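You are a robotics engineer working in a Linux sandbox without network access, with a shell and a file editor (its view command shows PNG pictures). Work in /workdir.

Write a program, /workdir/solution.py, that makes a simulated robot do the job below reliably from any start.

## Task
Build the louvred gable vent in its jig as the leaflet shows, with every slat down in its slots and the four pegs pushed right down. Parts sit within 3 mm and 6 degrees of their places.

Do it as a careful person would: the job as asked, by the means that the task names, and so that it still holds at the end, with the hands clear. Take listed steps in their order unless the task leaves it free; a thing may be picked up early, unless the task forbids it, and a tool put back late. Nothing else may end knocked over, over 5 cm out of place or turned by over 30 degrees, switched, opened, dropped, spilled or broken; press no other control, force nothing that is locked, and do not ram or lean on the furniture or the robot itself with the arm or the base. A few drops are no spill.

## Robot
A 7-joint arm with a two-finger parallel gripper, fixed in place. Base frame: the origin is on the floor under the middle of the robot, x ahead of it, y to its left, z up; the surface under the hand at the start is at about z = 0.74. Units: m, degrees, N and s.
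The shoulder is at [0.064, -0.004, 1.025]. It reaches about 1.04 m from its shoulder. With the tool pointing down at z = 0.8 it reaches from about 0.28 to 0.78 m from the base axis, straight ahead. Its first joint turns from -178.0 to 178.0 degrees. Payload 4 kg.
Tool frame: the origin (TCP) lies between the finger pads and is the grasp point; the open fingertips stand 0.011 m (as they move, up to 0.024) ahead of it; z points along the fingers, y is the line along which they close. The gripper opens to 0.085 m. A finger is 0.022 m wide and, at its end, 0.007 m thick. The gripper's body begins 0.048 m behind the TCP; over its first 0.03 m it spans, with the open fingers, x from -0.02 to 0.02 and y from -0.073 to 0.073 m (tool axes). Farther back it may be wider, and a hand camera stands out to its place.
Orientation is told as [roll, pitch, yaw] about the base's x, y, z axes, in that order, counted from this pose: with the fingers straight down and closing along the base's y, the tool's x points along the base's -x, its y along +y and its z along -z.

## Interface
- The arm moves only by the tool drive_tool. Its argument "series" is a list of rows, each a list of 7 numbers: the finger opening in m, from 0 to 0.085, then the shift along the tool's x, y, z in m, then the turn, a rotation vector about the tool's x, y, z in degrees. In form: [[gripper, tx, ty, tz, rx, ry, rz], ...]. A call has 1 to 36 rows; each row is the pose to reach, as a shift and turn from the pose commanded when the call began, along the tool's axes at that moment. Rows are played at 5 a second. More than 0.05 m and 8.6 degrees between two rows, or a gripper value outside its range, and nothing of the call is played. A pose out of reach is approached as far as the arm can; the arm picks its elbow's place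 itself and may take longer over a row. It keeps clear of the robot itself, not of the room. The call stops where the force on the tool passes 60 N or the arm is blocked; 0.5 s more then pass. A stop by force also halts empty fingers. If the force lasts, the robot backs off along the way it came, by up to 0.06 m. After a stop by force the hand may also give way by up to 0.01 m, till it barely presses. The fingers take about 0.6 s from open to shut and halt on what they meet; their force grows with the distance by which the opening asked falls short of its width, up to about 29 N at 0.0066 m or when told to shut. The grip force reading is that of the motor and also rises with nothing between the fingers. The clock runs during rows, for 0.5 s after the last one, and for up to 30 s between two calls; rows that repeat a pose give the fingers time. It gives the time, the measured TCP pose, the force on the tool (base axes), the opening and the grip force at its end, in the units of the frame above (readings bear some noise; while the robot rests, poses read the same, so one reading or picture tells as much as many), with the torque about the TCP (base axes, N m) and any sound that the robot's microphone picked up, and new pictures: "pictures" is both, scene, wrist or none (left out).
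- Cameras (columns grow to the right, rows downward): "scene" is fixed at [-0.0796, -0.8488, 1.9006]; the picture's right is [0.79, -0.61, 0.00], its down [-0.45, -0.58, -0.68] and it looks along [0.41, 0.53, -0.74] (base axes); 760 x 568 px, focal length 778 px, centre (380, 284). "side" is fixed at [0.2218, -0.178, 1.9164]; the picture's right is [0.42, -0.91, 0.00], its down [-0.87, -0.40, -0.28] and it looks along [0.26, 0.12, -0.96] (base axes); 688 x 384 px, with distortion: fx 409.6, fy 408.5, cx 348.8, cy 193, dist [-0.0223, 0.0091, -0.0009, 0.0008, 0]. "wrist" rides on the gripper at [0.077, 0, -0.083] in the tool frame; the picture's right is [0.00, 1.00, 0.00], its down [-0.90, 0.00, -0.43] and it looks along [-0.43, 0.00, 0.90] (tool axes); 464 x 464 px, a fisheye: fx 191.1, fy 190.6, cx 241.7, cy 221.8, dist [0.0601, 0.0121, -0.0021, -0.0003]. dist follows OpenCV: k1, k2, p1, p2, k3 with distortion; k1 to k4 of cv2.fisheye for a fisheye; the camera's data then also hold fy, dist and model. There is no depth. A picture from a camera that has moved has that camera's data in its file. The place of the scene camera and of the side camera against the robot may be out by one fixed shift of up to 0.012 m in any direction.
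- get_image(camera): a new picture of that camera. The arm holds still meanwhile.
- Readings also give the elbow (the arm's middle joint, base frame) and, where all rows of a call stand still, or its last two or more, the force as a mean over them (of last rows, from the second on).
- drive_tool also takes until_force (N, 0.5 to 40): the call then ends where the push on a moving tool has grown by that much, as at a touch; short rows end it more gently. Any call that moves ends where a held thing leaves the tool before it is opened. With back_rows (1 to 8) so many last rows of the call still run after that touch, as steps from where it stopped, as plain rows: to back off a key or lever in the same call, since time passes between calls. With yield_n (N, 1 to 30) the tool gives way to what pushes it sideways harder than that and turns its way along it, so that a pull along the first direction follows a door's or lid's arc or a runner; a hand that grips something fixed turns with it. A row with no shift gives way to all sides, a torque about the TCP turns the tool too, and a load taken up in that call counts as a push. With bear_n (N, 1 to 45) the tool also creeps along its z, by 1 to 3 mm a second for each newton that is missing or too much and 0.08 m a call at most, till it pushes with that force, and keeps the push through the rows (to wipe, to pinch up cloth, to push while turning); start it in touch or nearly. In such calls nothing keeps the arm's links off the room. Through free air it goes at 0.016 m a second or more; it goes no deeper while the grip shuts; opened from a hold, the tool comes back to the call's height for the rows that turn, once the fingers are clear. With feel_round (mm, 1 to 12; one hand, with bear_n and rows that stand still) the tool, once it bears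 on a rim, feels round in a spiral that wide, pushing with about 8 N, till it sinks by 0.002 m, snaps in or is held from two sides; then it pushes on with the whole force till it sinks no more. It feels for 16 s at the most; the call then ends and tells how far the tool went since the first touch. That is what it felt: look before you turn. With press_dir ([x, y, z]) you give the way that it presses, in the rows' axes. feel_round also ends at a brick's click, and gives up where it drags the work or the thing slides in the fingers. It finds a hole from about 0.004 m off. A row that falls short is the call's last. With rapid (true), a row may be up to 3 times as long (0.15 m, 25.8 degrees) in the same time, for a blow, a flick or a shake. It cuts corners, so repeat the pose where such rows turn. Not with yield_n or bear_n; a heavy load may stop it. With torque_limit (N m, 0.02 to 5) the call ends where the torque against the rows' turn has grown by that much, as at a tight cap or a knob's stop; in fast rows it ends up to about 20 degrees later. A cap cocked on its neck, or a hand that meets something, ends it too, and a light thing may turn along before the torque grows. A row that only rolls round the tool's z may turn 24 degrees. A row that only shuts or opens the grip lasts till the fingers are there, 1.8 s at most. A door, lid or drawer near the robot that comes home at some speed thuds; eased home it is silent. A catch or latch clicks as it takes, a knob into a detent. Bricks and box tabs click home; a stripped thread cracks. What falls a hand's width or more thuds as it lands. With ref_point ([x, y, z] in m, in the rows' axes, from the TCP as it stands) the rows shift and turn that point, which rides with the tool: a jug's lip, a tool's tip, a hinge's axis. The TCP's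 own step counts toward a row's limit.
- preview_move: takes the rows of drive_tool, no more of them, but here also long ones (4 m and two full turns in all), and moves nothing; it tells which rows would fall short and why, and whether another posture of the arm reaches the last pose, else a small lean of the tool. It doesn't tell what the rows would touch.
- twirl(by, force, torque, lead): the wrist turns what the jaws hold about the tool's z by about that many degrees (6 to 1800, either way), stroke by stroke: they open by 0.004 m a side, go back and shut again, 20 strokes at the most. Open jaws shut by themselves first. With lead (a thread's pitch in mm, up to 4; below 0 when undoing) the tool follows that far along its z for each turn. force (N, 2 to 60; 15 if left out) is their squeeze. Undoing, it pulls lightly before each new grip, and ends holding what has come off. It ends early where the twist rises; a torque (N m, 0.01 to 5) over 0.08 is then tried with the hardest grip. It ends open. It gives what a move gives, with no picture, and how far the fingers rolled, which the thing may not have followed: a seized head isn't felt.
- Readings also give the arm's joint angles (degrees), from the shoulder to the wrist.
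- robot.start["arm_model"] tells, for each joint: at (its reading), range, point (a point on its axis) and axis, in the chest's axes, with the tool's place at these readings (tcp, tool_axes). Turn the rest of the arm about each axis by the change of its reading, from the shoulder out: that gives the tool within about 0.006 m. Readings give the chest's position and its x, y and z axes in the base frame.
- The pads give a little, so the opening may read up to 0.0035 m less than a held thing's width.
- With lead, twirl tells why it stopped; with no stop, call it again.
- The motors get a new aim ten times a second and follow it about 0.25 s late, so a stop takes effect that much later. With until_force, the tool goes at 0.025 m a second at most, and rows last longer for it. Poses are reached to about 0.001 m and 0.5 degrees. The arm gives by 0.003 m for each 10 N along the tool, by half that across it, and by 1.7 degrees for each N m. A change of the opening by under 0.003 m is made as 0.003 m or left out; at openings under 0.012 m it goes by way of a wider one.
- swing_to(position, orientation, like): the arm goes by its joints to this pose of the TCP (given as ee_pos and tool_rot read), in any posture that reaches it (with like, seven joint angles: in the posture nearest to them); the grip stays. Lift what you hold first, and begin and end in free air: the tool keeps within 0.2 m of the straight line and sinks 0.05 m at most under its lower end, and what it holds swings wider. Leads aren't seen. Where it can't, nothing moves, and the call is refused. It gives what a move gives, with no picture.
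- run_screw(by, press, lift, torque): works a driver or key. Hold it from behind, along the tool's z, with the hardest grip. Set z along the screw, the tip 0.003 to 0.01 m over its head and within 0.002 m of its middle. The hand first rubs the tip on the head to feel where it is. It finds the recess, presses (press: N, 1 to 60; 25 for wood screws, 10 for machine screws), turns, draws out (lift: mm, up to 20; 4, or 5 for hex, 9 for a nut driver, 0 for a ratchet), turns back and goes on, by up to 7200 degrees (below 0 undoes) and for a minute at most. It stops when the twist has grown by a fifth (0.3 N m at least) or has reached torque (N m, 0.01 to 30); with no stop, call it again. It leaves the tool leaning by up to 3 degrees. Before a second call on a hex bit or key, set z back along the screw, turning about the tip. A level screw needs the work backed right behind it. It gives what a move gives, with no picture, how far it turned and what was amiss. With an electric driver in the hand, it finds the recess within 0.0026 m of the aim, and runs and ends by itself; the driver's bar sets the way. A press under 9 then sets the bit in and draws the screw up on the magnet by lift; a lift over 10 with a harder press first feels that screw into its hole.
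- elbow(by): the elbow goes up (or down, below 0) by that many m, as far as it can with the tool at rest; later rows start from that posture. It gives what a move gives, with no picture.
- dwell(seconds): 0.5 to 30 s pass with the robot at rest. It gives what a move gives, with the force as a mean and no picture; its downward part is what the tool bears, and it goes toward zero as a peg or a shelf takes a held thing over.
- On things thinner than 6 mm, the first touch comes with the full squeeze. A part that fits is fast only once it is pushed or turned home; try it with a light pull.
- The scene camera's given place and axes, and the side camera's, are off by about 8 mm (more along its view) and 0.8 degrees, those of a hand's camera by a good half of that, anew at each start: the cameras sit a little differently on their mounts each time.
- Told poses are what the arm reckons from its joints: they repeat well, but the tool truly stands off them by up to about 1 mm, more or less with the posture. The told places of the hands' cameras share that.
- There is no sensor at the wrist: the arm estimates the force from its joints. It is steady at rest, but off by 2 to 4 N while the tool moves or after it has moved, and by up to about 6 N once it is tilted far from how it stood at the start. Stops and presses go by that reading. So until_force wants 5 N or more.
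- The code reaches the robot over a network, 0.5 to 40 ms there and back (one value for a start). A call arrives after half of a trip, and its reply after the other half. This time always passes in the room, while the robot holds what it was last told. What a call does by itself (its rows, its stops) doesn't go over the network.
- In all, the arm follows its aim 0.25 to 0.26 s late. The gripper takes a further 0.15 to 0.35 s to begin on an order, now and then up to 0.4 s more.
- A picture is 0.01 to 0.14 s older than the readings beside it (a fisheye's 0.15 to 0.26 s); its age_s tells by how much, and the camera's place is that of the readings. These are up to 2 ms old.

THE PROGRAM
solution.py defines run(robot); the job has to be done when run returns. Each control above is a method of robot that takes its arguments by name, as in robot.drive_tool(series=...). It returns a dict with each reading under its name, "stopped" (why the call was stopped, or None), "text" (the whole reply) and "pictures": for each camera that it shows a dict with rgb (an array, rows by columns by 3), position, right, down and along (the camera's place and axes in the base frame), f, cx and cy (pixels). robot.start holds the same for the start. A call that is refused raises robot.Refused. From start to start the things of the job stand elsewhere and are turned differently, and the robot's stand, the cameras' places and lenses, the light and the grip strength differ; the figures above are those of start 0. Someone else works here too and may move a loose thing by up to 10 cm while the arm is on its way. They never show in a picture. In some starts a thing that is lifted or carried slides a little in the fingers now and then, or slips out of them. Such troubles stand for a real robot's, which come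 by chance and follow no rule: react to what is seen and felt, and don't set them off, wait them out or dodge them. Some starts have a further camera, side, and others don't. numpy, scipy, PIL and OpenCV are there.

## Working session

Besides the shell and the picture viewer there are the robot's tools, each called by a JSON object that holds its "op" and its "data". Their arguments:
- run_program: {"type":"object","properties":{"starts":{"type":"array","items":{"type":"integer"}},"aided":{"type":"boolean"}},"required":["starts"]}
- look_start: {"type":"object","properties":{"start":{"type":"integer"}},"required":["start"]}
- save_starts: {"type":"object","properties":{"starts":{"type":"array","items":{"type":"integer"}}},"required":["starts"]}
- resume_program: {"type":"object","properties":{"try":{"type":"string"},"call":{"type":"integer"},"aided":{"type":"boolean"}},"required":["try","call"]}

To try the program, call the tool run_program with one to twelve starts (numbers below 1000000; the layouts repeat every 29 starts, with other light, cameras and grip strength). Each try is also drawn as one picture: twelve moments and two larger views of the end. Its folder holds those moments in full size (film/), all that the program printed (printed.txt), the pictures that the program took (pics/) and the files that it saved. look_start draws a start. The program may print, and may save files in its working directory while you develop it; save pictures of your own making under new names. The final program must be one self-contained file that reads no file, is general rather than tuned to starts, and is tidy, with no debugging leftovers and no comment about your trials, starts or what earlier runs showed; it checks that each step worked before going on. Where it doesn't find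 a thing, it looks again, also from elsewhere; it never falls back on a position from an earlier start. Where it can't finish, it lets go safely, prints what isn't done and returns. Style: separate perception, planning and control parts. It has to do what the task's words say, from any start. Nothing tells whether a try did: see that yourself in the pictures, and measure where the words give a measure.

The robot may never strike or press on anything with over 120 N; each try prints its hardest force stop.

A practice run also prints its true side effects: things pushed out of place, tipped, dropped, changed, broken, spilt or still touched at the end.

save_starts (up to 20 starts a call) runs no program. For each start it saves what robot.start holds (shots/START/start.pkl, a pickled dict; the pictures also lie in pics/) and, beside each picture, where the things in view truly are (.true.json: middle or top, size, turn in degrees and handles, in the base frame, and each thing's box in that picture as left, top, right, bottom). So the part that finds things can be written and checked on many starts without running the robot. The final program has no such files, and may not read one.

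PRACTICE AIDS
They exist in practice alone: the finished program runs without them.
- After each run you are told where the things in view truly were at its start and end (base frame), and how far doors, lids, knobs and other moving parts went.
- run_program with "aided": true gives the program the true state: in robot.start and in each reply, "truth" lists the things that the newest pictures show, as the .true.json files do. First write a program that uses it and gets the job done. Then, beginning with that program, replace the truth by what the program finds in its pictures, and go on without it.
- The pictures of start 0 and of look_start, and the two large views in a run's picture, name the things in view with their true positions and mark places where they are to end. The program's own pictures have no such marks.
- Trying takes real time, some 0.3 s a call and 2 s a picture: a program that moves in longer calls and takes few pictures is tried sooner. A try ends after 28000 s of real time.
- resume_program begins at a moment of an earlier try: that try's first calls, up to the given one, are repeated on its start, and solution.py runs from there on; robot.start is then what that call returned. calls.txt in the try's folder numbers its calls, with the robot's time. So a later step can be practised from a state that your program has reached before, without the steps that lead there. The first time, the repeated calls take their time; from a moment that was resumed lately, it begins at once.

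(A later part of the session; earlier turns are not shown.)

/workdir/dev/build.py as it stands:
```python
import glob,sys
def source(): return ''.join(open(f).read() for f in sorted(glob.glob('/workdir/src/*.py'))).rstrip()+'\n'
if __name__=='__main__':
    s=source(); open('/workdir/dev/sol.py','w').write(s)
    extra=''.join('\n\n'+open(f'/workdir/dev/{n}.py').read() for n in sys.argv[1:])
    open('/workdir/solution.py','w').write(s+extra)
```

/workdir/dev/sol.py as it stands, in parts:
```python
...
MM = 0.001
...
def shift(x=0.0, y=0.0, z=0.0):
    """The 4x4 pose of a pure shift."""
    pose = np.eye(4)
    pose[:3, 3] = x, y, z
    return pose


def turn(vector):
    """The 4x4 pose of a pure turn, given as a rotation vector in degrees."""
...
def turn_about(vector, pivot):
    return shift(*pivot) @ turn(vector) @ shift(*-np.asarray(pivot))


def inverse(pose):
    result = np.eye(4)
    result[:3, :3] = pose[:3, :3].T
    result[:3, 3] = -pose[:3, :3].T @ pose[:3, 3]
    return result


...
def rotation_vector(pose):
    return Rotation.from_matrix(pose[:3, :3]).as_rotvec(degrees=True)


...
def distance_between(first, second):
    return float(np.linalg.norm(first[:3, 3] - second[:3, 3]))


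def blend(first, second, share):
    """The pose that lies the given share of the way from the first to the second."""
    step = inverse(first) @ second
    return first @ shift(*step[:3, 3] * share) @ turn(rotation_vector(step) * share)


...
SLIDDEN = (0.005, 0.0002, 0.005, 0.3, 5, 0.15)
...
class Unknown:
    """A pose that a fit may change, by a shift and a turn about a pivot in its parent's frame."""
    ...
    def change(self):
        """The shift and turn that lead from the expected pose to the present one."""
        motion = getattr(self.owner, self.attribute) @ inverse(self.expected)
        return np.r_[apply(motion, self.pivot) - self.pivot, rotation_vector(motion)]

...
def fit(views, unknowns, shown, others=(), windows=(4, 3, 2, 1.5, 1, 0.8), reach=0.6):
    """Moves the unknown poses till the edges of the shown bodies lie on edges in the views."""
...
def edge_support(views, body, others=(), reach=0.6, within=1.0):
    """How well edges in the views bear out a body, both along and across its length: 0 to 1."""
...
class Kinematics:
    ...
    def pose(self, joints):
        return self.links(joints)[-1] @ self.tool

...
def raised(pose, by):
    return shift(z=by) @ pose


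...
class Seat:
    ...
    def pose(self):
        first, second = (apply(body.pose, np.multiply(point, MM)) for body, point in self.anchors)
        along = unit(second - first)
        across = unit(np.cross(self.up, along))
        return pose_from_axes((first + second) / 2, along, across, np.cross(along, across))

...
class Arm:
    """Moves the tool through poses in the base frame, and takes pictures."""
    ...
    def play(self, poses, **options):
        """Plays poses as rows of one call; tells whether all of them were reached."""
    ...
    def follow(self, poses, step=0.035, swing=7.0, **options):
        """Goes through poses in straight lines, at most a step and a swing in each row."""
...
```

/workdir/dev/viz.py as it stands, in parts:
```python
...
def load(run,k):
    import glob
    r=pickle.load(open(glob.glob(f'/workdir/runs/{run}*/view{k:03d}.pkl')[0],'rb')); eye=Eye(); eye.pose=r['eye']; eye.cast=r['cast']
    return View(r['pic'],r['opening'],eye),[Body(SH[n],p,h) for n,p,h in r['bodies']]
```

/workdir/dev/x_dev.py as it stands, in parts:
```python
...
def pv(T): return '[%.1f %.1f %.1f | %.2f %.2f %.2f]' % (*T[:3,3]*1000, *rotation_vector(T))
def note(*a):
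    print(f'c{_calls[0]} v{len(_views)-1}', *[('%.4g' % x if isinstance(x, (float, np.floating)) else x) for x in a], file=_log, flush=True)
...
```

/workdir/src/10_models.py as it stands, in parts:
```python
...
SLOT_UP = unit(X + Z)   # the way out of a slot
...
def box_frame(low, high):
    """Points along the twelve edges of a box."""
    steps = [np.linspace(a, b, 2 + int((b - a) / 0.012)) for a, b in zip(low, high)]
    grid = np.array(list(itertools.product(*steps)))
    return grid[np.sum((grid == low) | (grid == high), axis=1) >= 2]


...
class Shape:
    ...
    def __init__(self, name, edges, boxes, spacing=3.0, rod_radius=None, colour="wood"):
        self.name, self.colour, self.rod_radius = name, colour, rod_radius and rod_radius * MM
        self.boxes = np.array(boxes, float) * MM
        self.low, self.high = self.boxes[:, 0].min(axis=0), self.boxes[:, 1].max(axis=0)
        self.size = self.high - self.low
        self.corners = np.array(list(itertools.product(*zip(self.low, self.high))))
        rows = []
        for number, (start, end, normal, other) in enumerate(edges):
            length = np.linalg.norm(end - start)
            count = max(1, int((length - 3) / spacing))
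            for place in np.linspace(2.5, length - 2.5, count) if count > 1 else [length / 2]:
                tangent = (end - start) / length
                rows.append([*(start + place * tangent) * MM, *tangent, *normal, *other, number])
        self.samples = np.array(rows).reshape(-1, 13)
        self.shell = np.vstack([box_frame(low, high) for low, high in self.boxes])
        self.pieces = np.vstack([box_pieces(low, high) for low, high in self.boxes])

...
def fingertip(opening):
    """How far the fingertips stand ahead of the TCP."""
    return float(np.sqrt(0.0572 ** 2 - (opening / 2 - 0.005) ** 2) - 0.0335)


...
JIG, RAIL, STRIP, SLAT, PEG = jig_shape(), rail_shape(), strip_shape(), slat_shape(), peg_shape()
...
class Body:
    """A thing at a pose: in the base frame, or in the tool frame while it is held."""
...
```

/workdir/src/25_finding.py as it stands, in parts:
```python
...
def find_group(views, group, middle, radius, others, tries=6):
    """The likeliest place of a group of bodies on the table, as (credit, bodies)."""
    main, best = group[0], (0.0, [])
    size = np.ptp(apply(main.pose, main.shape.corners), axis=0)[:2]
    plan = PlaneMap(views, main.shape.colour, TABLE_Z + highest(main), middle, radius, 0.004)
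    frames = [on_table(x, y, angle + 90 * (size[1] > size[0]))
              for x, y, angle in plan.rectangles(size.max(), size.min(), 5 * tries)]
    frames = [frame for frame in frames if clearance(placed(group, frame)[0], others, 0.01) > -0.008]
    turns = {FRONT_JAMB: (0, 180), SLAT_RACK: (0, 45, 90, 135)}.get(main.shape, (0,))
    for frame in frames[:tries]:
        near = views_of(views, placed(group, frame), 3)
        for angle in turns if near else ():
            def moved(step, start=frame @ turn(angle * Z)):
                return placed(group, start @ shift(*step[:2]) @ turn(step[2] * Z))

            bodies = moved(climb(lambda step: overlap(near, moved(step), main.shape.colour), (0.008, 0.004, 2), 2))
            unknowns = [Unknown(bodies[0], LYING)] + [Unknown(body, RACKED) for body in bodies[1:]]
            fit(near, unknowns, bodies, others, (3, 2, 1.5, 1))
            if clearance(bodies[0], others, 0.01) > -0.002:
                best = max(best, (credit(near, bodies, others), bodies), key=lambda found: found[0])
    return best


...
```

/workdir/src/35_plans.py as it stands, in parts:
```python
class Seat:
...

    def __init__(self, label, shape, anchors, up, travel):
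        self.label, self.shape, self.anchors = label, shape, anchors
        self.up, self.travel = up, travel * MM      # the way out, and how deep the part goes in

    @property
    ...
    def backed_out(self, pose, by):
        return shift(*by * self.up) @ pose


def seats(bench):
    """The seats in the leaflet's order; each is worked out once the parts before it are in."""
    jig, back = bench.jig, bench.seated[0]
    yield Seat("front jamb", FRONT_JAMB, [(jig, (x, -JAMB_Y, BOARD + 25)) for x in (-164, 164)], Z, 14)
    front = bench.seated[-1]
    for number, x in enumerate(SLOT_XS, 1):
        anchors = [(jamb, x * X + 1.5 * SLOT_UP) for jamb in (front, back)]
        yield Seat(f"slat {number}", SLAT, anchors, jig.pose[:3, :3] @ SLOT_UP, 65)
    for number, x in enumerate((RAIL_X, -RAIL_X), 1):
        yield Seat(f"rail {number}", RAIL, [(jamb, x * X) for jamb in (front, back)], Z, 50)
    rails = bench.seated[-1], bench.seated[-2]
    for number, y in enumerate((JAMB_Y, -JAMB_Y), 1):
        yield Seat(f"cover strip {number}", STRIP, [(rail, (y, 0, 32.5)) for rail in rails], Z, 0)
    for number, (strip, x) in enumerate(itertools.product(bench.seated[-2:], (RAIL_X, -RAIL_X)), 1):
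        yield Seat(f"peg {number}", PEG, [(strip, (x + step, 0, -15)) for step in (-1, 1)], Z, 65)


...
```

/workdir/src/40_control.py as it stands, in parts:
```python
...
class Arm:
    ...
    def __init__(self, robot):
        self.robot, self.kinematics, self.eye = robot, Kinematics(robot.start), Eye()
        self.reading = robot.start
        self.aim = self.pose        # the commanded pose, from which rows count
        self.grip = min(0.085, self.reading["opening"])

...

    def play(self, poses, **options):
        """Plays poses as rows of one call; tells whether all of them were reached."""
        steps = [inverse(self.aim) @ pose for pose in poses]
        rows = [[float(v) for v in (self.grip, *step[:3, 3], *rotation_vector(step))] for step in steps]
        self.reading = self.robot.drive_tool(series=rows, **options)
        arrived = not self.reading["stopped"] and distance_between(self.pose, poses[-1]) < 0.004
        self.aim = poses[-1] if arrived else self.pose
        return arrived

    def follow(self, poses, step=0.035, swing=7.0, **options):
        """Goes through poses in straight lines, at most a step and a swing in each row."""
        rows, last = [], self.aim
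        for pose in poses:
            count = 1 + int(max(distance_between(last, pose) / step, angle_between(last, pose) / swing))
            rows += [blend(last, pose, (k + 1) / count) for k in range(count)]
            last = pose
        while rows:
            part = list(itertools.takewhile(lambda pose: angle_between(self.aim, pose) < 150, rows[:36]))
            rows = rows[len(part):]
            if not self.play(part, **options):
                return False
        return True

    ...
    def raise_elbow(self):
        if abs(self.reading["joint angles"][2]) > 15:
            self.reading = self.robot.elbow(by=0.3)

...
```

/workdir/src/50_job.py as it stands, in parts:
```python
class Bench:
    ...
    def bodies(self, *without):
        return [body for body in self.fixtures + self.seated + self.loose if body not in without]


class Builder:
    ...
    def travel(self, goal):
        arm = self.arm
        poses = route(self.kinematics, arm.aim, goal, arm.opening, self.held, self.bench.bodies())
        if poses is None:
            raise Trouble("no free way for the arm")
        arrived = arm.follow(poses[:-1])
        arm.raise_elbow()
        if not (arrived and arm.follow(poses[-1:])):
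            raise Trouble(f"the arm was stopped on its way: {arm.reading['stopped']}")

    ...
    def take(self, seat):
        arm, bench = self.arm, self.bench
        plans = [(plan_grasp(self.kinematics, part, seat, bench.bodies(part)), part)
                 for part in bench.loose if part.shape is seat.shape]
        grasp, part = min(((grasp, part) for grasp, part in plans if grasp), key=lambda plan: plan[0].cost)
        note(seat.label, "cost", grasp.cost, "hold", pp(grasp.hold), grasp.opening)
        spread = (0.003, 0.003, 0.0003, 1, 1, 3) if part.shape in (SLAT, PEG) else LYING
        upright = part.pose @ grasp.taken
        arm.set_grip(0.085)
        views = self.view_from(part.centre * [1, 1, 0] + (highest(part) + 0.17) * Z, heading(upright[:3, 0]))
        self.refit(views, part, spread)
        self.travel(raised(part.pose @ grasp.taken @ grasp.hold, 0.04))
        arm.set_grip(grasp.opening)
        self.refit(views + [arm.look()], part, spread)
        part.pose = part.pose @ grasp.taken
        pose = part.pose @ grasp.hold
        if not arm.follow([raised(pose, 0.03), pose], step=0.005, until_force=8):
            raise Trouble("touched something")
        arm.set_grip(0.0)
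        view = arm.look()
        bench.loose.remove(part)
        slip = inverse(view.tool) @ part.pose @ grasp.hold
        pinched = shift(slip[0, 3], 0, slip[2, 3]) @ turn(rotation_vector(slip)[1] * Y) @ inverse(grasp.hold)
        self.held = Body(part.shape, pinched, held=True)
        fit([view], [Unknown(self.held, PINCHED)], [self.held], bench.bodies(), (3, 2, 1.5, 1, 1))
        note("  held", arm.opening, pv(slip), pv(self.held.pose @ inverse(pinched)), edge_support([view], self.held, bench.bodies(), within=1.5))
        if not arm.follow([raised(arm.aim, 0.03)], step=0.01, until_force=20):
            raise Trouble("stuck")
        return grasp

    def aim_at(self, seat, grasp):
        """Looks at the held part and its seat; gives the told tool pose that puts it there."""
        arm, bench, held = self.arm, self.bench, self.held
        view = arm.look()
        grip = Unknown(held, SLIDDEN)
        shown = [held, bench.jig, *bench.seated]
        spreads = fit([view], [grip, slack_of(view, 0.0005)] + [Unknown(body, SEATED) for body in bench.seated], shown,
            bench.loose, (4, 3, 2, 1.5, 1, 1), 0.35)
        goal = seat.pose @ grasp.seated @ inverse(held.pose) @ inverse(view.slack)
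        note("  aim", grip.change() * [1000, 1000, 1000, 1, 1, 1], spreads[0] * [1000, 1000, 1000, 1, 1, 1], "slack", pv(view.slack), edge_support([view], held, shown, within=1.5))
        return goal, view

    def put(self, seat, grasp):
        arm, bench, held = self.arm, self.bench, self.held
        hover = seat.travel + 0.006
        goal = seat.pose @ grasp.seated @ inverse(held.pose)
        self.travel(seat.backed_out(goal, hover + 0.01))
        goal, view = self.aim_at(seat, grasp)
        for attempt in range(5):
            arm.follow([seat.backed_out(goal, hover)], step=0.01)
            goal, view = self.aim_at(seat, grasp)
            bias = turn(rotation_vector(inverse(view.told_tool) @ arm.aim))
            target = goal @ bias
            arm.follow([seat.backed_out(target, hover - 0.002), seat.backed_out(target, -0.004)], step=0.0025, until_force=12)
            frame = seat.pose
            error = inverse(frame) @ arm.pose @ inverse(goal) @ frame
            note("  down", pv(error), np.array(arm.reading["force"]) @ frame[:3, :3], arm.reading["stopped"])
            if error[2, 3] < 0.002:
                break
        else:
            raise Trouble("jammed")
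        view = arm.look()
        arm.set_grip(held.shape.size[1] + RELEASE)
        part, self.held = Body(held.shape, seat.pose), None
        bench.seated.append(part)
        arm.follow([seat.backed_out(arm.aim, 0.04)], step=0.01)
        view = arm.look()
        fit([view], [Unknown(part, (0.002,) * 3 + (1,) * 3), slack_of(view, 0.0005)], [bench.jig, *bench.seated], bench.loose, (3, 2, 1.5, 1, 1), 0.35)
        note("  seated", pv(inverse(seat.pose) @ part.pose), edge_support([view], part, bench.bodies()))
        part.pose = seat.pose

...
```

View /workdir/v/a.png

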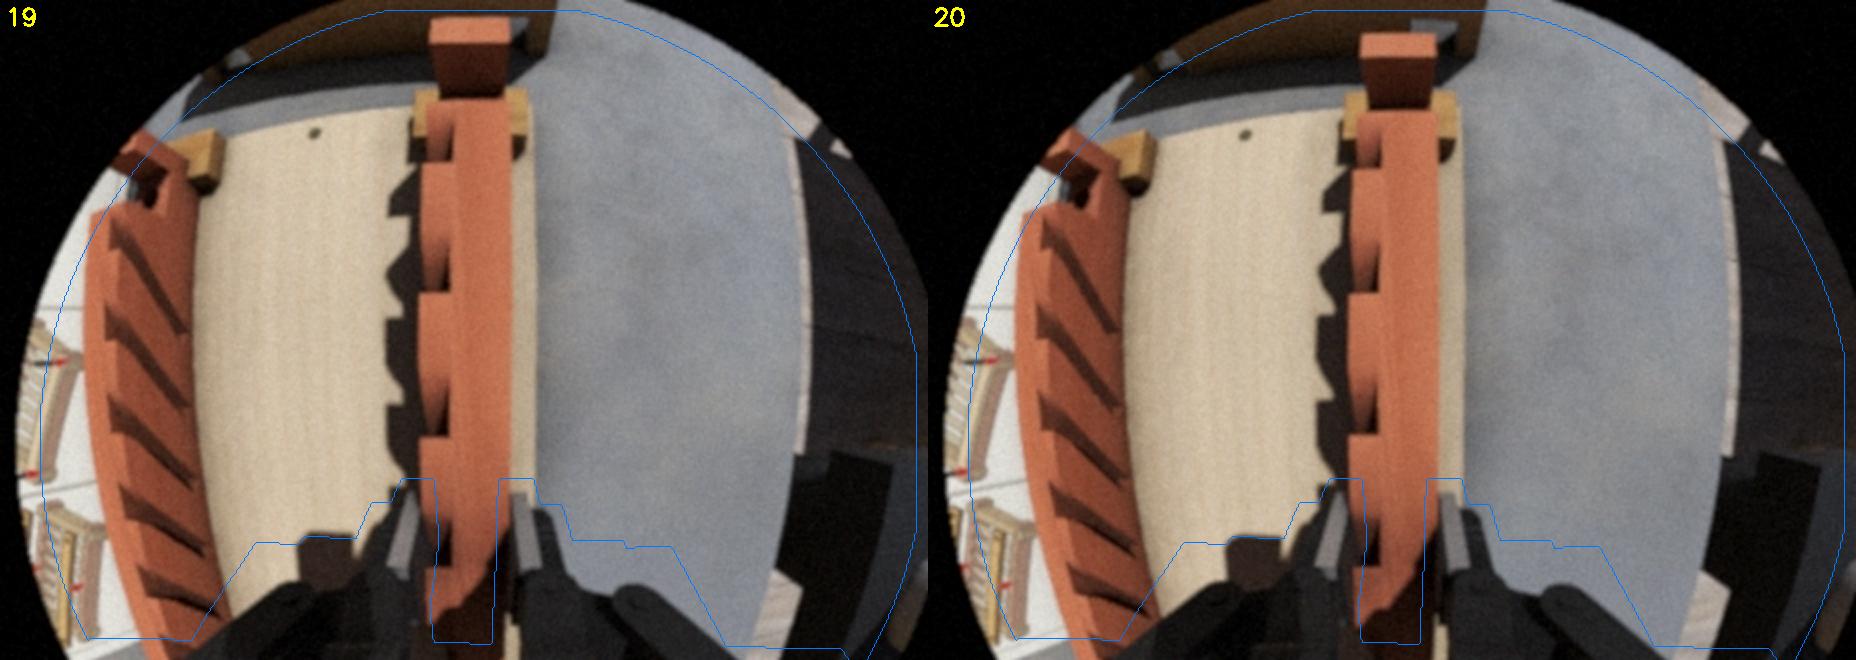

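View /workdir/runs/007_start3/film.png

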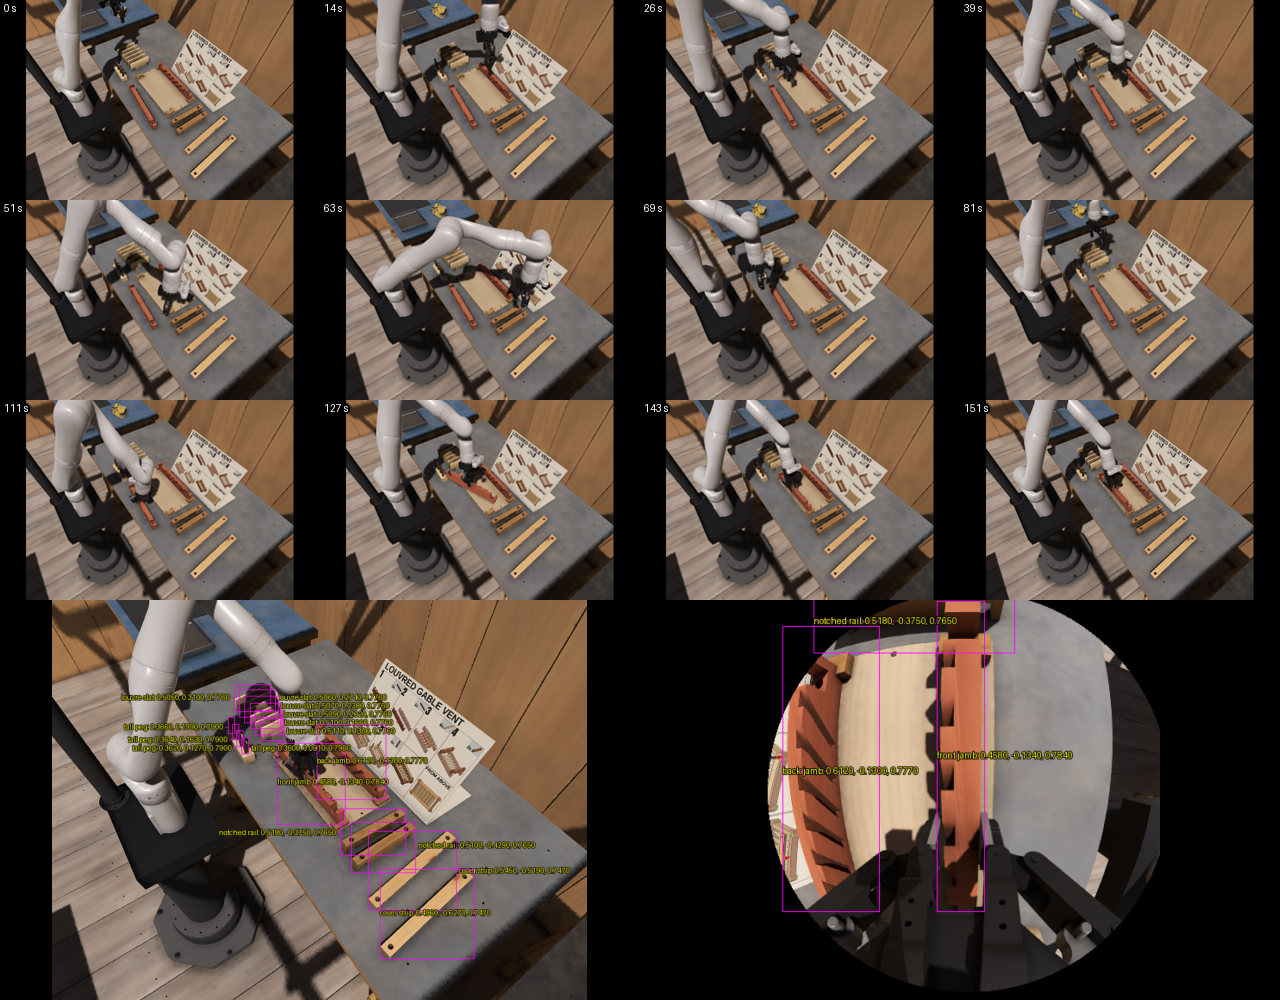

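```bash
cd /workdir/dev; cat > x_land.py <<'E'
def run(robot):
    robot.start['arm_model']=pickle.load(open('/workdir/shots/3/start.pkl','rb'))['arm_model']
    arm=Arm(robot); arm.grip=0.0
    T=raised(arm.aim,0.012); arm.follow([T])
    def err(): 
        E=arm.pose@inverse(T); return '%5.1f %5.1f %5.1f | %5.2f %5.2f %5.2f'%(*(arm.pose-T)[:3,3]*1000,*rotation_vector(E))+' '+str(arm.reading['joint angles'])
    for name,d,step,n in (('z',(0,0,.015),.0025,4),('z fast',(0,0,.015),.03,3),('x',(.004,0,0),.001,3),('-x',(-.004,0,0),.001,3),('y',(0,.004,0),.001,2),('-y',(0,-.004,0),.001,2)):
        for k in range(n):
            arm.follow([shift(*d)@T]); arm.follow([T],step=step); note(name,err())
    for k in range(4):
        rows=[T@shift(*r*np.array([np.cos(a),np.sin(a),np.sin(a+1)]))@turn(r*400*np.array([np.cos(a+2),np.sin(a+2),np.sin(a)])) for r,a in zip(np.linspace(.002,0,24),np.arange(24)*1.3)]
        arm.play(rows); note('spiral',err())
    for k in range(3):
        arm.play([T]*10); note('rest',err())
    for k in range(8):
        T=raised(T,-0.001); arm.play([T]); note('step',err())
E
python3 build.py x_dev x_land
```

```text
(no output)
```

{"op": "resume_program", "data": {"try": "007_start3", "call": 73}}

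```text
start 3: the program ran to its end; ended at 205 s after 50 calls; force stops 0; side effects: vent jamb is still touched; picture: runs/008_start3/film.png
truly, at the start (base frame, m): front jamb middle [0.345, -0.172, 0.765], turned 85.0 degrees; louvre slat middle [0.505, 0.31, 0.776], turned -88.0 degrees; louvre slat middle [0.506, 0.274, 0.776], turned -88.0 degrees; louvre slat middle [0.507, 0.238, 0.776], turned -88.0 degrees; louvre slat middle [0.509, 0.202, 0.776], turned -88.0 degrees; louvre slat middle [0.51, 0.166, 0.776], turned -88.0 degrees; louvre slat middle [0.511, 0.13, 0.776], turned -88.0 degrees; notched rail middle [0.518, -0.375, 0.765], turned -3.0 degrees; notched rail middle [0.51, -0.429, 0.765], turned -1.0 degrees; cover strip middle [0.545, -0.519, 0.747], turned -174.0 degrees; cover strip middle [0.496, -0.627, 0.747], turned -175.0 degrees; tall peg middle [0.366, 0.199, 0.79], turned -93.0 degrees; tall peg middle [0.364, 0.163, 0.79], turned -93.0 degrees; tall peg middle [0.362, 0.127, 0.79], turned -93.0 degrees; tall peg middle [0.36, 0.091, 0.79], turned -93.0 degrees; slat block middle [0.508, 0.22, 0.753], turned -88.0 degrees
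truly, at the end (base frame, m): front jamb middle [0.457, -0.13, 0.799], turned -90.0 degrees; louvre slat middle [0.505, 0.31, 0.776], turned -88.0 degrees; louvre slat middle [0.506, 0.274, 0.776], turned -88.0 degrees; louvre slat middle [0.507, 0.238, 0.776], turned -88.0 degrees; louvre slat middle [0.509, 0.202, 0.776], turned -88.0 degrees; louvre slat middle [0.51, 0.166, 0.776], turned -88.0 degrees; louvre slat middle [0.511, 0.13, 0.776], turned -88.0 degrees; notched rail middle [0.518, -0.375, 0.765], turned -3.0 degrees; notched rail middle [0.51, -0.429, 0.765], turned -1.0 degrees; cover strip middle [0.545, -0.519, 0.747], turned -174.0 degrees; cover strip middle [0.496, -0.627, 0.747], turned -175.0 degrees; tall peg middle [0.366, 0.199, 0.79], turned -93.0 degrees; tall peg middle [0.364, 0.163, 0.79], turned -93.0 degrees; tall peg middle [0.362, 0.127, 0.79], turned -93.0 degrees; tall peg middle [0.36, 0.091, 0.79], turned -93.0 degrees; back jamb middle [0.612, -0.13, 0.777], turned -90.0 degrees
```

```bash
cd /workdir/runs/008_start3; cat notes.txt
```

```text
c0 v-1 z  -0.3  -0.5   0.6 |  0.00  0.00  0.00 [13.7, 32.3, 28.6, 113.9, 0.0, 34.2, -79.6]
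c0 v-1 z  -0.3  -0.6  -0.0 |  0.00  0.00  0.00 [13.7, 32.4, 28.7, 113.9, -0.1, 34.2, -79.5]
c0 v-1 z  -0.2  -0.5   0.3 |  0.00  0.00  0.00 [13.8, 32.4, 28.8, 113.9, -0.2, 34.2, -79.4]
c0 v-1 z  -0.2  -0.6   0.5 |  0.00  0.00  0.00 [13.9, 32.4, 28.9, 113.9, -0.3, 34.2, -79.3]
c0 v-1 z fast  -0.3  -0.4  -0.0 | -0.00 -0.10  0.03 [14.0, 32.4, 29.0, 114.0, -0.4, 34.1, -79.3]
c0 v-1 z fast   0.2  -0.2  -0.3 |  0.00  0.00  0.00 [14.1, 32.5, 29.1, 114.0, -0.5, 34.1, -79.2]
c0 v-1 z fast   0.4  -0.8   0.4 |  0.00  0.00  0.00 [14.1, 32.4, 29.2, 113.9, -0.6, 34.2, -79.0]
c0 v-1 x  -0.3  -0.9   0.2 |  0.00  0.00  0.00 [14.0, 32.5, 29.2, 114.0, -0.6, 34.1, -79.0]
c0 v-1 x  -0.2  -0.5  -0.0 |  0.00  0.00  0.00 [14.1, 32.5, 29.2, 114.0, -0.7, 34.1, -79.0]
c0 v-1 x  -0.3   0.1   0.6 |  0.00  0.00  0.00 [14.2, 32.4, 29.3, 114.0, -0.7, 34.2, -79.0]
c0 v-1 -x   0.6  -0.2   0.3 |  0.00  0.00  0.00 [14.2, 32.5, 29.3, 113.9, -0.7, 34.2, -79.0]
c0 v-1 -x   0.0  -0.7   0.1 |  0.00  0.00  0.00 [14.1, 32.5, 29.3, 113.9, -0.7, 34.2, -78.9]
c0 v-1 -x  -0.4  -0.9  -0.0 |  0.00  0.00  0.00 [14.1, 32.5, 29.3, 114.0, -0.8, 34.1, -78.8]
c0 v-1 y  -0.3  -0.3  -0.2 |  0.00  0.00  0.00 [14.2, 32.5, 29.4, 114.0, -0.8, 34.1, -78.9]
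c0 v-1 y  -0.5  -0.4  -0.3 |  0.00  0.00  0.00 [13.5, 32.3, 28.3, 114.1, 0.2, 34.0, -79.8]
c0 v-1 -y  -0.3  -0.6   0.1 |  0.00  0.00  0.00 [13.5, 32.3, 28.4, 114.0, 0.2, 34.1, -79.8]
c0 v-1 -y  -0.1  -0.4   0.4 | -0.00 -0.10 -0.07 [13.5, 32.3, 28.4, 114.0, 0.2, 34.2, -79.8]
c0 v-1 spiral   0.1   0.1  -0.0 | -0.10  0.10  0.07 [13.8, 32.5, 28.6, 113.8, 0.1, 34.3, -79.8]
c0 v-1 spiral  -0.3  -0.4  -0.0 | -0.20  0.29  0.12 [13.9, 32.5, 28.8, 113.8, 0.1, 34.5, -79.6]
c0 v-1 spiral   0.3  -0.7  -0.0 | -0.20 -0.10  0.23 [14.1, 32.5, 29.0, 114.0, 0.0, 34.0, -79.5]
c0 v-1 spiral  -0.1  -0.7   0.1 | -0.10  0.00  0.10 [14.0, 32.5, 29.1, 114.0, -0.3, 34.1, -79.3]
c0 v-1 rest  -0.1  -0.7   0.1 | -0.10  0.00  0.00 [14.0, 32.5, 29.1, 114.0, -0.3, 34.1, -79.3]
c0 v-1 rest  -0.1  -0.7   0.1 | -0.10  0.00  0.00 [14.0, 32.5, 29.1, 114.0, -0.3, 34.1, -79.3]
c0 v-1 rest  -0.1  -0.7   0.1 | -0.10  0.00  0.00 [14.0, 32.5, 29.1, 114.0, -0.3, 34.1, -79.3]
c0 v-1 step   0.0  -0.8   0.7 | -0.10  0.00  0.00 [14.0, 32.5, 29.0, 114.0, -0.3, 34.1, -79.3]
c0 v-1 step  -0.4  -1.0  -0.0 | -0.10  0.00  0.00 [13.9, 32.7, 29.0, 114.0, -0.4, 33.8, -79.3]
c0 v-1 step   0.1  -0.7  -0.4 | -0.10  0.00  0.10 [13.9, 32.9, 28.9, 114.1, -0.4, 33.6, -79.3]
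c0 v-1 step  -0.1  -0.9   0.2 | -0.10  0.00  0.00 [13.9, 32.9, 28.9, 114.1, -0.5, 33.5, -79.3]
c0 v-1 step  -0.4  -0.8  -0.1 | -0.10  0.00  0.10 [13.8, 33.1, 28.8, 114.2, -0.5, 33.3, -79.3]
c0 v-1 step   0.4   0.0   0.5 | -0.10  0.00  0.10 [13.9, 33.2, 28.8, 114.2, -0.6, 33.2, -79.4]
c0 v-1 step  -0.1  -0.3  -0.1 | -0.10  0.00  0.00 [13.8, 33.4, 28.7, 114.3, -0.6, 33.0, -79.3]
c0 v-1 step   0.2  -0.3  -0.6 | -0.10  0.00  0.00 [13.8, 33.5, 28.7, 114.3, -0.7, 32.8, -79.3]
```

```bash
cd /workdir; python3 - <<'E'
p='src/10_models.py'; s=open(p).read()
s=s.replace("self.shell = np.vstack([box_frame(low, high) for low, high in self.boxes])","self.shell = np.vstack([box_frame(low, high) for low, high in self.boxes] + [self.boxes.mean(axis=1)])")
open(p,'w').write(s)
p='src/25_finding.py'; s=open(p).read()
s=s.replace("others, 0.01) > -0.008]","others, 0.01) > -0.005]")
s+='''def locate_held(view, held, others):
    """Fits a held part, which may have slid or swivelled between the pads; tells its support."""
    def attempt(along, down, pitch):
        pad = (0, 0, fingertip(view.opening) - 0.008)
        body = Body(held.shape, shift(along, 0, down) @ turn_about(pitch * Y, pad) @ held.pose, held=True)
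        fit([view], [Unknown(body, SLIDDEN, pivot=pad, expected=held.pose)], [body], others, (4, 3, 2, 1.5, 1))
        return edge_support([view], body, others), body.pose

    best = max((attempt(0, 0, pitch) for pitch in (0, -1.5, 1.5, -3, 3, -5, 5)), key=lambda found: found[0])
    held.pose = best[1]
    return best[0]


'''
open(p,'w').write(s)

p='src/35_plans.py'; s=open(p).read()
s=s.replace('''    def __init__(self, label, shape, anchors, up, travel):
        self.label, self.shape, self.anchors = label, shape, anchors
        self.up, self.travel = up, travel * MM      # the way out, and how deep the part goes in
''','''    def __init__(self, label, shape, anchors, lips, up=Z):
        self.label, self.shape, self.anchors, self.up = label, shape, anchors, up
        self.lips = np.multiply(lips, MM)       # how far out the part is where it may catch
        self.travel = max(self.lips, default=0.0)
''')
s=s.replace("(-164, 164)], Z, 14)","(-164, 164)], [13.7])").replace("anchors, jig.pose[:3, :3] @ SLOT_UP, 65)","anchors, [62], jig.pose[:3, :3] @ SLOT_UP)")
s=s.replace("(front, back)], Z, 50)","(front, back)], [50, 25])").replace("in rails], Z, 0)","in rails], [])").replace("(-1, 1)], Z, 65)","(-1, 1)], [65, 50, 25])")
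s+='''def wiggle(seat, goal, start, end, reach=0.0012):
    """Tool poses that work a part inwards from one depth to another, shaking it to all sides."""
    frame, poses = seat.pose, []
    spin = 0 if seat.shape is PEG else 0.7 * np.degrees(reach / seat.shape.high[0])
    for row, share in enumerate(np.linspace(0, 1, 34)):
        size = min(1, 3 * share, 8 * (1 - share))
        x, y, angle = size * np.sin(row * np.array([0.55, 0.95, 0.7]))
        offset = frame @ shift(reach * x, reach * y) @ turn(spin * angle * Z) @ inverse(frame)
        poses.append(seat.backed_out(offset @ goal, start + share * (end - start)))
    return poses


'''
open(p,'w').write(s)

p='src/40_control.py'; s=open(p).read()
old=s[s.index('    def play('):s.index('    def follow(')]
s=s.replace(old,'''    def play(self, poses, touching=False, **options):
        """Plays poses as rows of one call; tells whether all of them were reached."""
        start = self.aim
        steps = [inverse(start) @ pose for pose in poses]
        rows = [[float(v) for v in (self.grip, *step[:3, 3], *rotation_vector(step))] for step in steps]
        self.reading = self.robot.drive_tool(series=rows, **options)
        arrived = not self.reading["stopped"] and distance_between(self.pose, poses[-1]) < (0.015 if touching else 0.004)
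        if not arrived:
            way = [blend(a, b, share) for a, b in zip([start] + poses, poses) for share in np.linspace(0, 1, 11)]
            nearest = min(way, key=lambda pose: distance_between(pose, self.pose))
            self.aim = nearest if distance_between(nearest, self.pose) < 0.003 else self.pose
        elif touching or distance_between(start, poses[-1]) < 0.001:
            self.aim = poses[-1]
        else:
            self.aim = shift(*(poses[-1] - self.pose)[:3, 3] * 0.6) @ self.pose     # landings scatter
        return arrived

''')
open(p,'w').write(s)

p='src/50_job.py'; s=open(p).read()
s=s.replace('''        arrived = arm.follow(poses[:-1])
        arm.raise_elbow()
        if not (arrived and arm.follow(poses[-1:])):''','''        if not arm.follow(poses):''')
s=s.replace("step=0.005, until_force=8)","step=0.005, until_force=8)")
s=s.replace('''        grip = Unknown(held, SLIDDEN)
''','''        before = held.pose
        score = locate_held(view, held, bench.bodies())
        grip = Unknown(held, SLIDDEN)
''')
s=s.replace('''note("  aim", grip.change() * [1000, 1000, 1000, 1, 1, 1], spreads[0] * [1000, 1000, 1000, 1, 1, 1], "slack", pv(view.slack), edge_support([view], held, shown, within=1.5))''',
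'''note("  aim", pv(held.pose @ inverse(before)), "slack", pv(view.slack), score)''')
old=s[s.index('            bias = turn('):s.index('            frame = seat.pose')]
s=s.replace(old,'''            for lip in seat.lips:
                arm.follow([seat.backed_out(goal, lip + 0.002), seat.backed_out(goal, lip - 0.002)], step=0.003, touching=True)
                note("  lip", pv(inverse(seat.pose) @ arm.pose @ inverse(goal) @ seat.pose), np.array(arm.reading["force"]) @ seat.pose[:3, :3])
                arm.play(wiggle(seat, goal, lip - 0.002, lip - 0.005), touching=True)
                note("  wig", pv(inverse(seat.pose) @ arm.pose @ inverse(goal) @ seat.pose), np.array(arm.reading["force"]) @ seat.pose[:3, :3])
                if (arm.pose - arm.aim)[:3, 3] @ seat.up > 0.0025:
                    break
            else:
                arm.follow([seat.backed_out(goal, -0.005)], step=0.0025, until_force=12, touching=True)
''')
open(p,'w').write(s)
E
cd dev; python3 build.py x_dev
```

```text
(no output)
```

{"op": "run_program", "data": {"starts": [3,7]}}

```text
start 3: the program ran to its end; ended at 275 s after 110 calls; force stops 0; side effects: vent slat is still touched; picture: runs/009_start3/film.png
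truly, at the start (base frame, m): front jamb middle [0.345, -0.172, 0.765], turned 85.0 degrees; louvre slat middle [0.505, 0.31, 0.776], turned -88.0 degrees; louvre slat middle [0.506, 0.274, 0.776], turned -88.0 degrees; louvre slat middle [0.507, 0.238, 0.776], turned -88.0 degrees; louvre slat middle [0.509, 0.202, 0.776], turned -88.0 degrees; louvre slat middle [0.51, 0.166, 0.776], turned -88.0 degrees; louvre slat middle [0.511, 0.13, 0.776], turned -88.0 degrees; notched rail middle [0.518, -0.375, 0.765], turned -3.0 degrees; notched rail middle [0.51, -0.429, 0.765], turned -1.0 degrees; cover strip middle [0.545, -0.519, 0.747], turned -174.0 degrees; cover strip middle [0.496, -0.627, 0.747], turned -175.0 degrees; tall peg middle [0.366, 0.199, 0.79], turned -93.0 degrees; tall peg middle [0.364, 0.163, 0.79], turned -93.0 degrees; tall peg middle [0.362, 0.127, 0.79], turned -93.0 degrees; tall peg middle [0.36, 0.091, 0.79], turned -93.0 degrees; slat block middle [0.508, 0.22, 0.753], turned -88.0 degrees
truly, at the end (base frame, m): front jamb middle [0.458, -0.13, 0.777], turned -90.0 degrees; louvre slat middle [0.505, 0.31, 0.776], turned -88.0 degrees; louvre slat middle [0.506, 0.274, 0.776], turned -88.0 degrees; louvre slat middle [0.507, 0.238, 0.776], turned -88.0 degrees; louvre slat middle [0.508, 0.202, 0.776], turned -88.0 degrees; louvre slat middle [0.528, -0.083, 0.797], turned -89.0 degrees; louvre slat middle [0.536, -0.031, 0.777], turned -90.0 degrees; notched rail middle [0.518, -0.375, 0.765], turned -3.0 degrees; notched rail middle [0.51, -0.429, 0.765], turned -1.0 degrees; cover strip middle [0.545, -0.519, 0.747], turned -174.0 degrees; cover strip middle [0.496, -0.627, 0.747], turned -175.0 degrees; tall peg middle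 [0.366, 0.199, 0.79], turned -93.0 degrees; tall peg middle [0.364, 0.163, 0.79], turned -93.0 degrees; tall peg middle [0.362, 0.127, 0.79], turned -93.0 degrees; tall peg middle [0.36, 0.091, 0.79], turned -93.0 degrees; back jamb middle [0.612, -0.13, 0.777], turned -90.0 degrees
 call last):
  File "solution.py", line 1329, in run
    try: b.build()
         ~~~~~~~^^
  File "solution.py", line 1296, in build
    self.put(seat, self.take(seat))
    ~~~~~~~~^^^^^^^^^^^^^^^^^^^^^^^
  File "solution.py", line 1282, in put
    raise Trouble("jammed")
<run_path>.Trouble: jammed

start 7: the program ran to its end; ended at 716 s after 317 calls; force stops 0; side effects: vent peg is still touched; picture: runs/009_start7/film.png
truly, at the start (base frame, m): front jamb middle [0.328, 0.329, 0.765], turned -61.0 degrees; louvre slat middle [0.17, 0.786, 0.776], turned -56.0 degrees; louvre slat middle [0.19, 0.757, 0.776], turned -56.0 degrees; louvre slat middle [0.21, 0.727, 0.776], turned -56.0 degrees; louvre slat middle [0.231, 0.697, 0.776], turned -56.0 degrees; louvre slat middle [0.251, 0.667, 0.776], turned -56.0 degrees; louvre slat middle [0.271, 0.638, 0.776], turned -56.0 degrees; notched rail middle [0.736, 0.022, 0.765], turned 48.0 degrees; notched rail middle [0.59, 0.213, 0.765], turned -119.0 degrees; cover strip middle [0.687, 0.161, 0.747], turned 37.0 degrees; cover strip middle [0.73, 0.097, 0.747], turned 46.0 degrees; tall peg middle [0.137, 0.595, 0.79], turned -43.0 degrees; tall peg middle [0.163, 0.57, 0.79], turned -43.0 degrees; tall peg middle [0.189, 0.545, 0.79], turned -43.0 degrees; tall peg middle [0.215, 0.521, 0.79], turned -43.0 degrees; back jamb middle [0.525, 0.482, 0.777], turned -45.0 degrees
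truly, at the end (base frame, m): front jamb middle [0.416, 0.374, 0.777], turned -45.0 degrees; louvre slat middle [0.535, 0.364, 0.777], turned -45.0 degrees; louvre slat middle [0.508, 0.391, 0.777], turned -45.0 degrees; louvre slat middle [0.481, 0.418, 0.777], turned -45.0 degrees; louvre slat middle [0.454, 0.445, 0.777], turned -45.0 degrees; louvre slat middle [0.4, 0.498, 0.777], turned -45.0 degrees; louvre slat middle [0.426, 0.471, 0.777], turned -45.0 degrees; notched rail middle [0.371, 0.528, 0.777], turned 45.0 degrees; notched rail middle [0.569, 0.329, 0.777], turned -135.0 degrees; cover strip middle [0.524, 0.482, 0.81], turned 135.0 degrees; cover strip middle [0.415, 0.374, 0.81], turned 135.0 degrees; tall peg middle [0.137, 0.595, 0.79], turned -43.0 degrees; tall peg middle [0.163, 0.57, 0.79], turned -43.0 degrees; tall peg middle [0.189, 0.545, 0.79], turned -43.0 degrees; tall peg middle [0.63, 0.39, 0.86], turned -147.0 degrees; back jamb middle [0.525, 0.483, 0.777], turned -45.0 degrees
 call last):
  File "solution.py", line 1329, in run
    try: b.build()
         ~~~~~~~^^
  File "solution.py", line 1296, in build
    self.put(seat, self.take(seat))
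    ~~~~~~~~^^^^^^^^^^^^^^^^^^^^^^^
  File "solution.py", line 1282, in put
    raise Trouble("jammed")
<run_path>.Trouble: jammed
```

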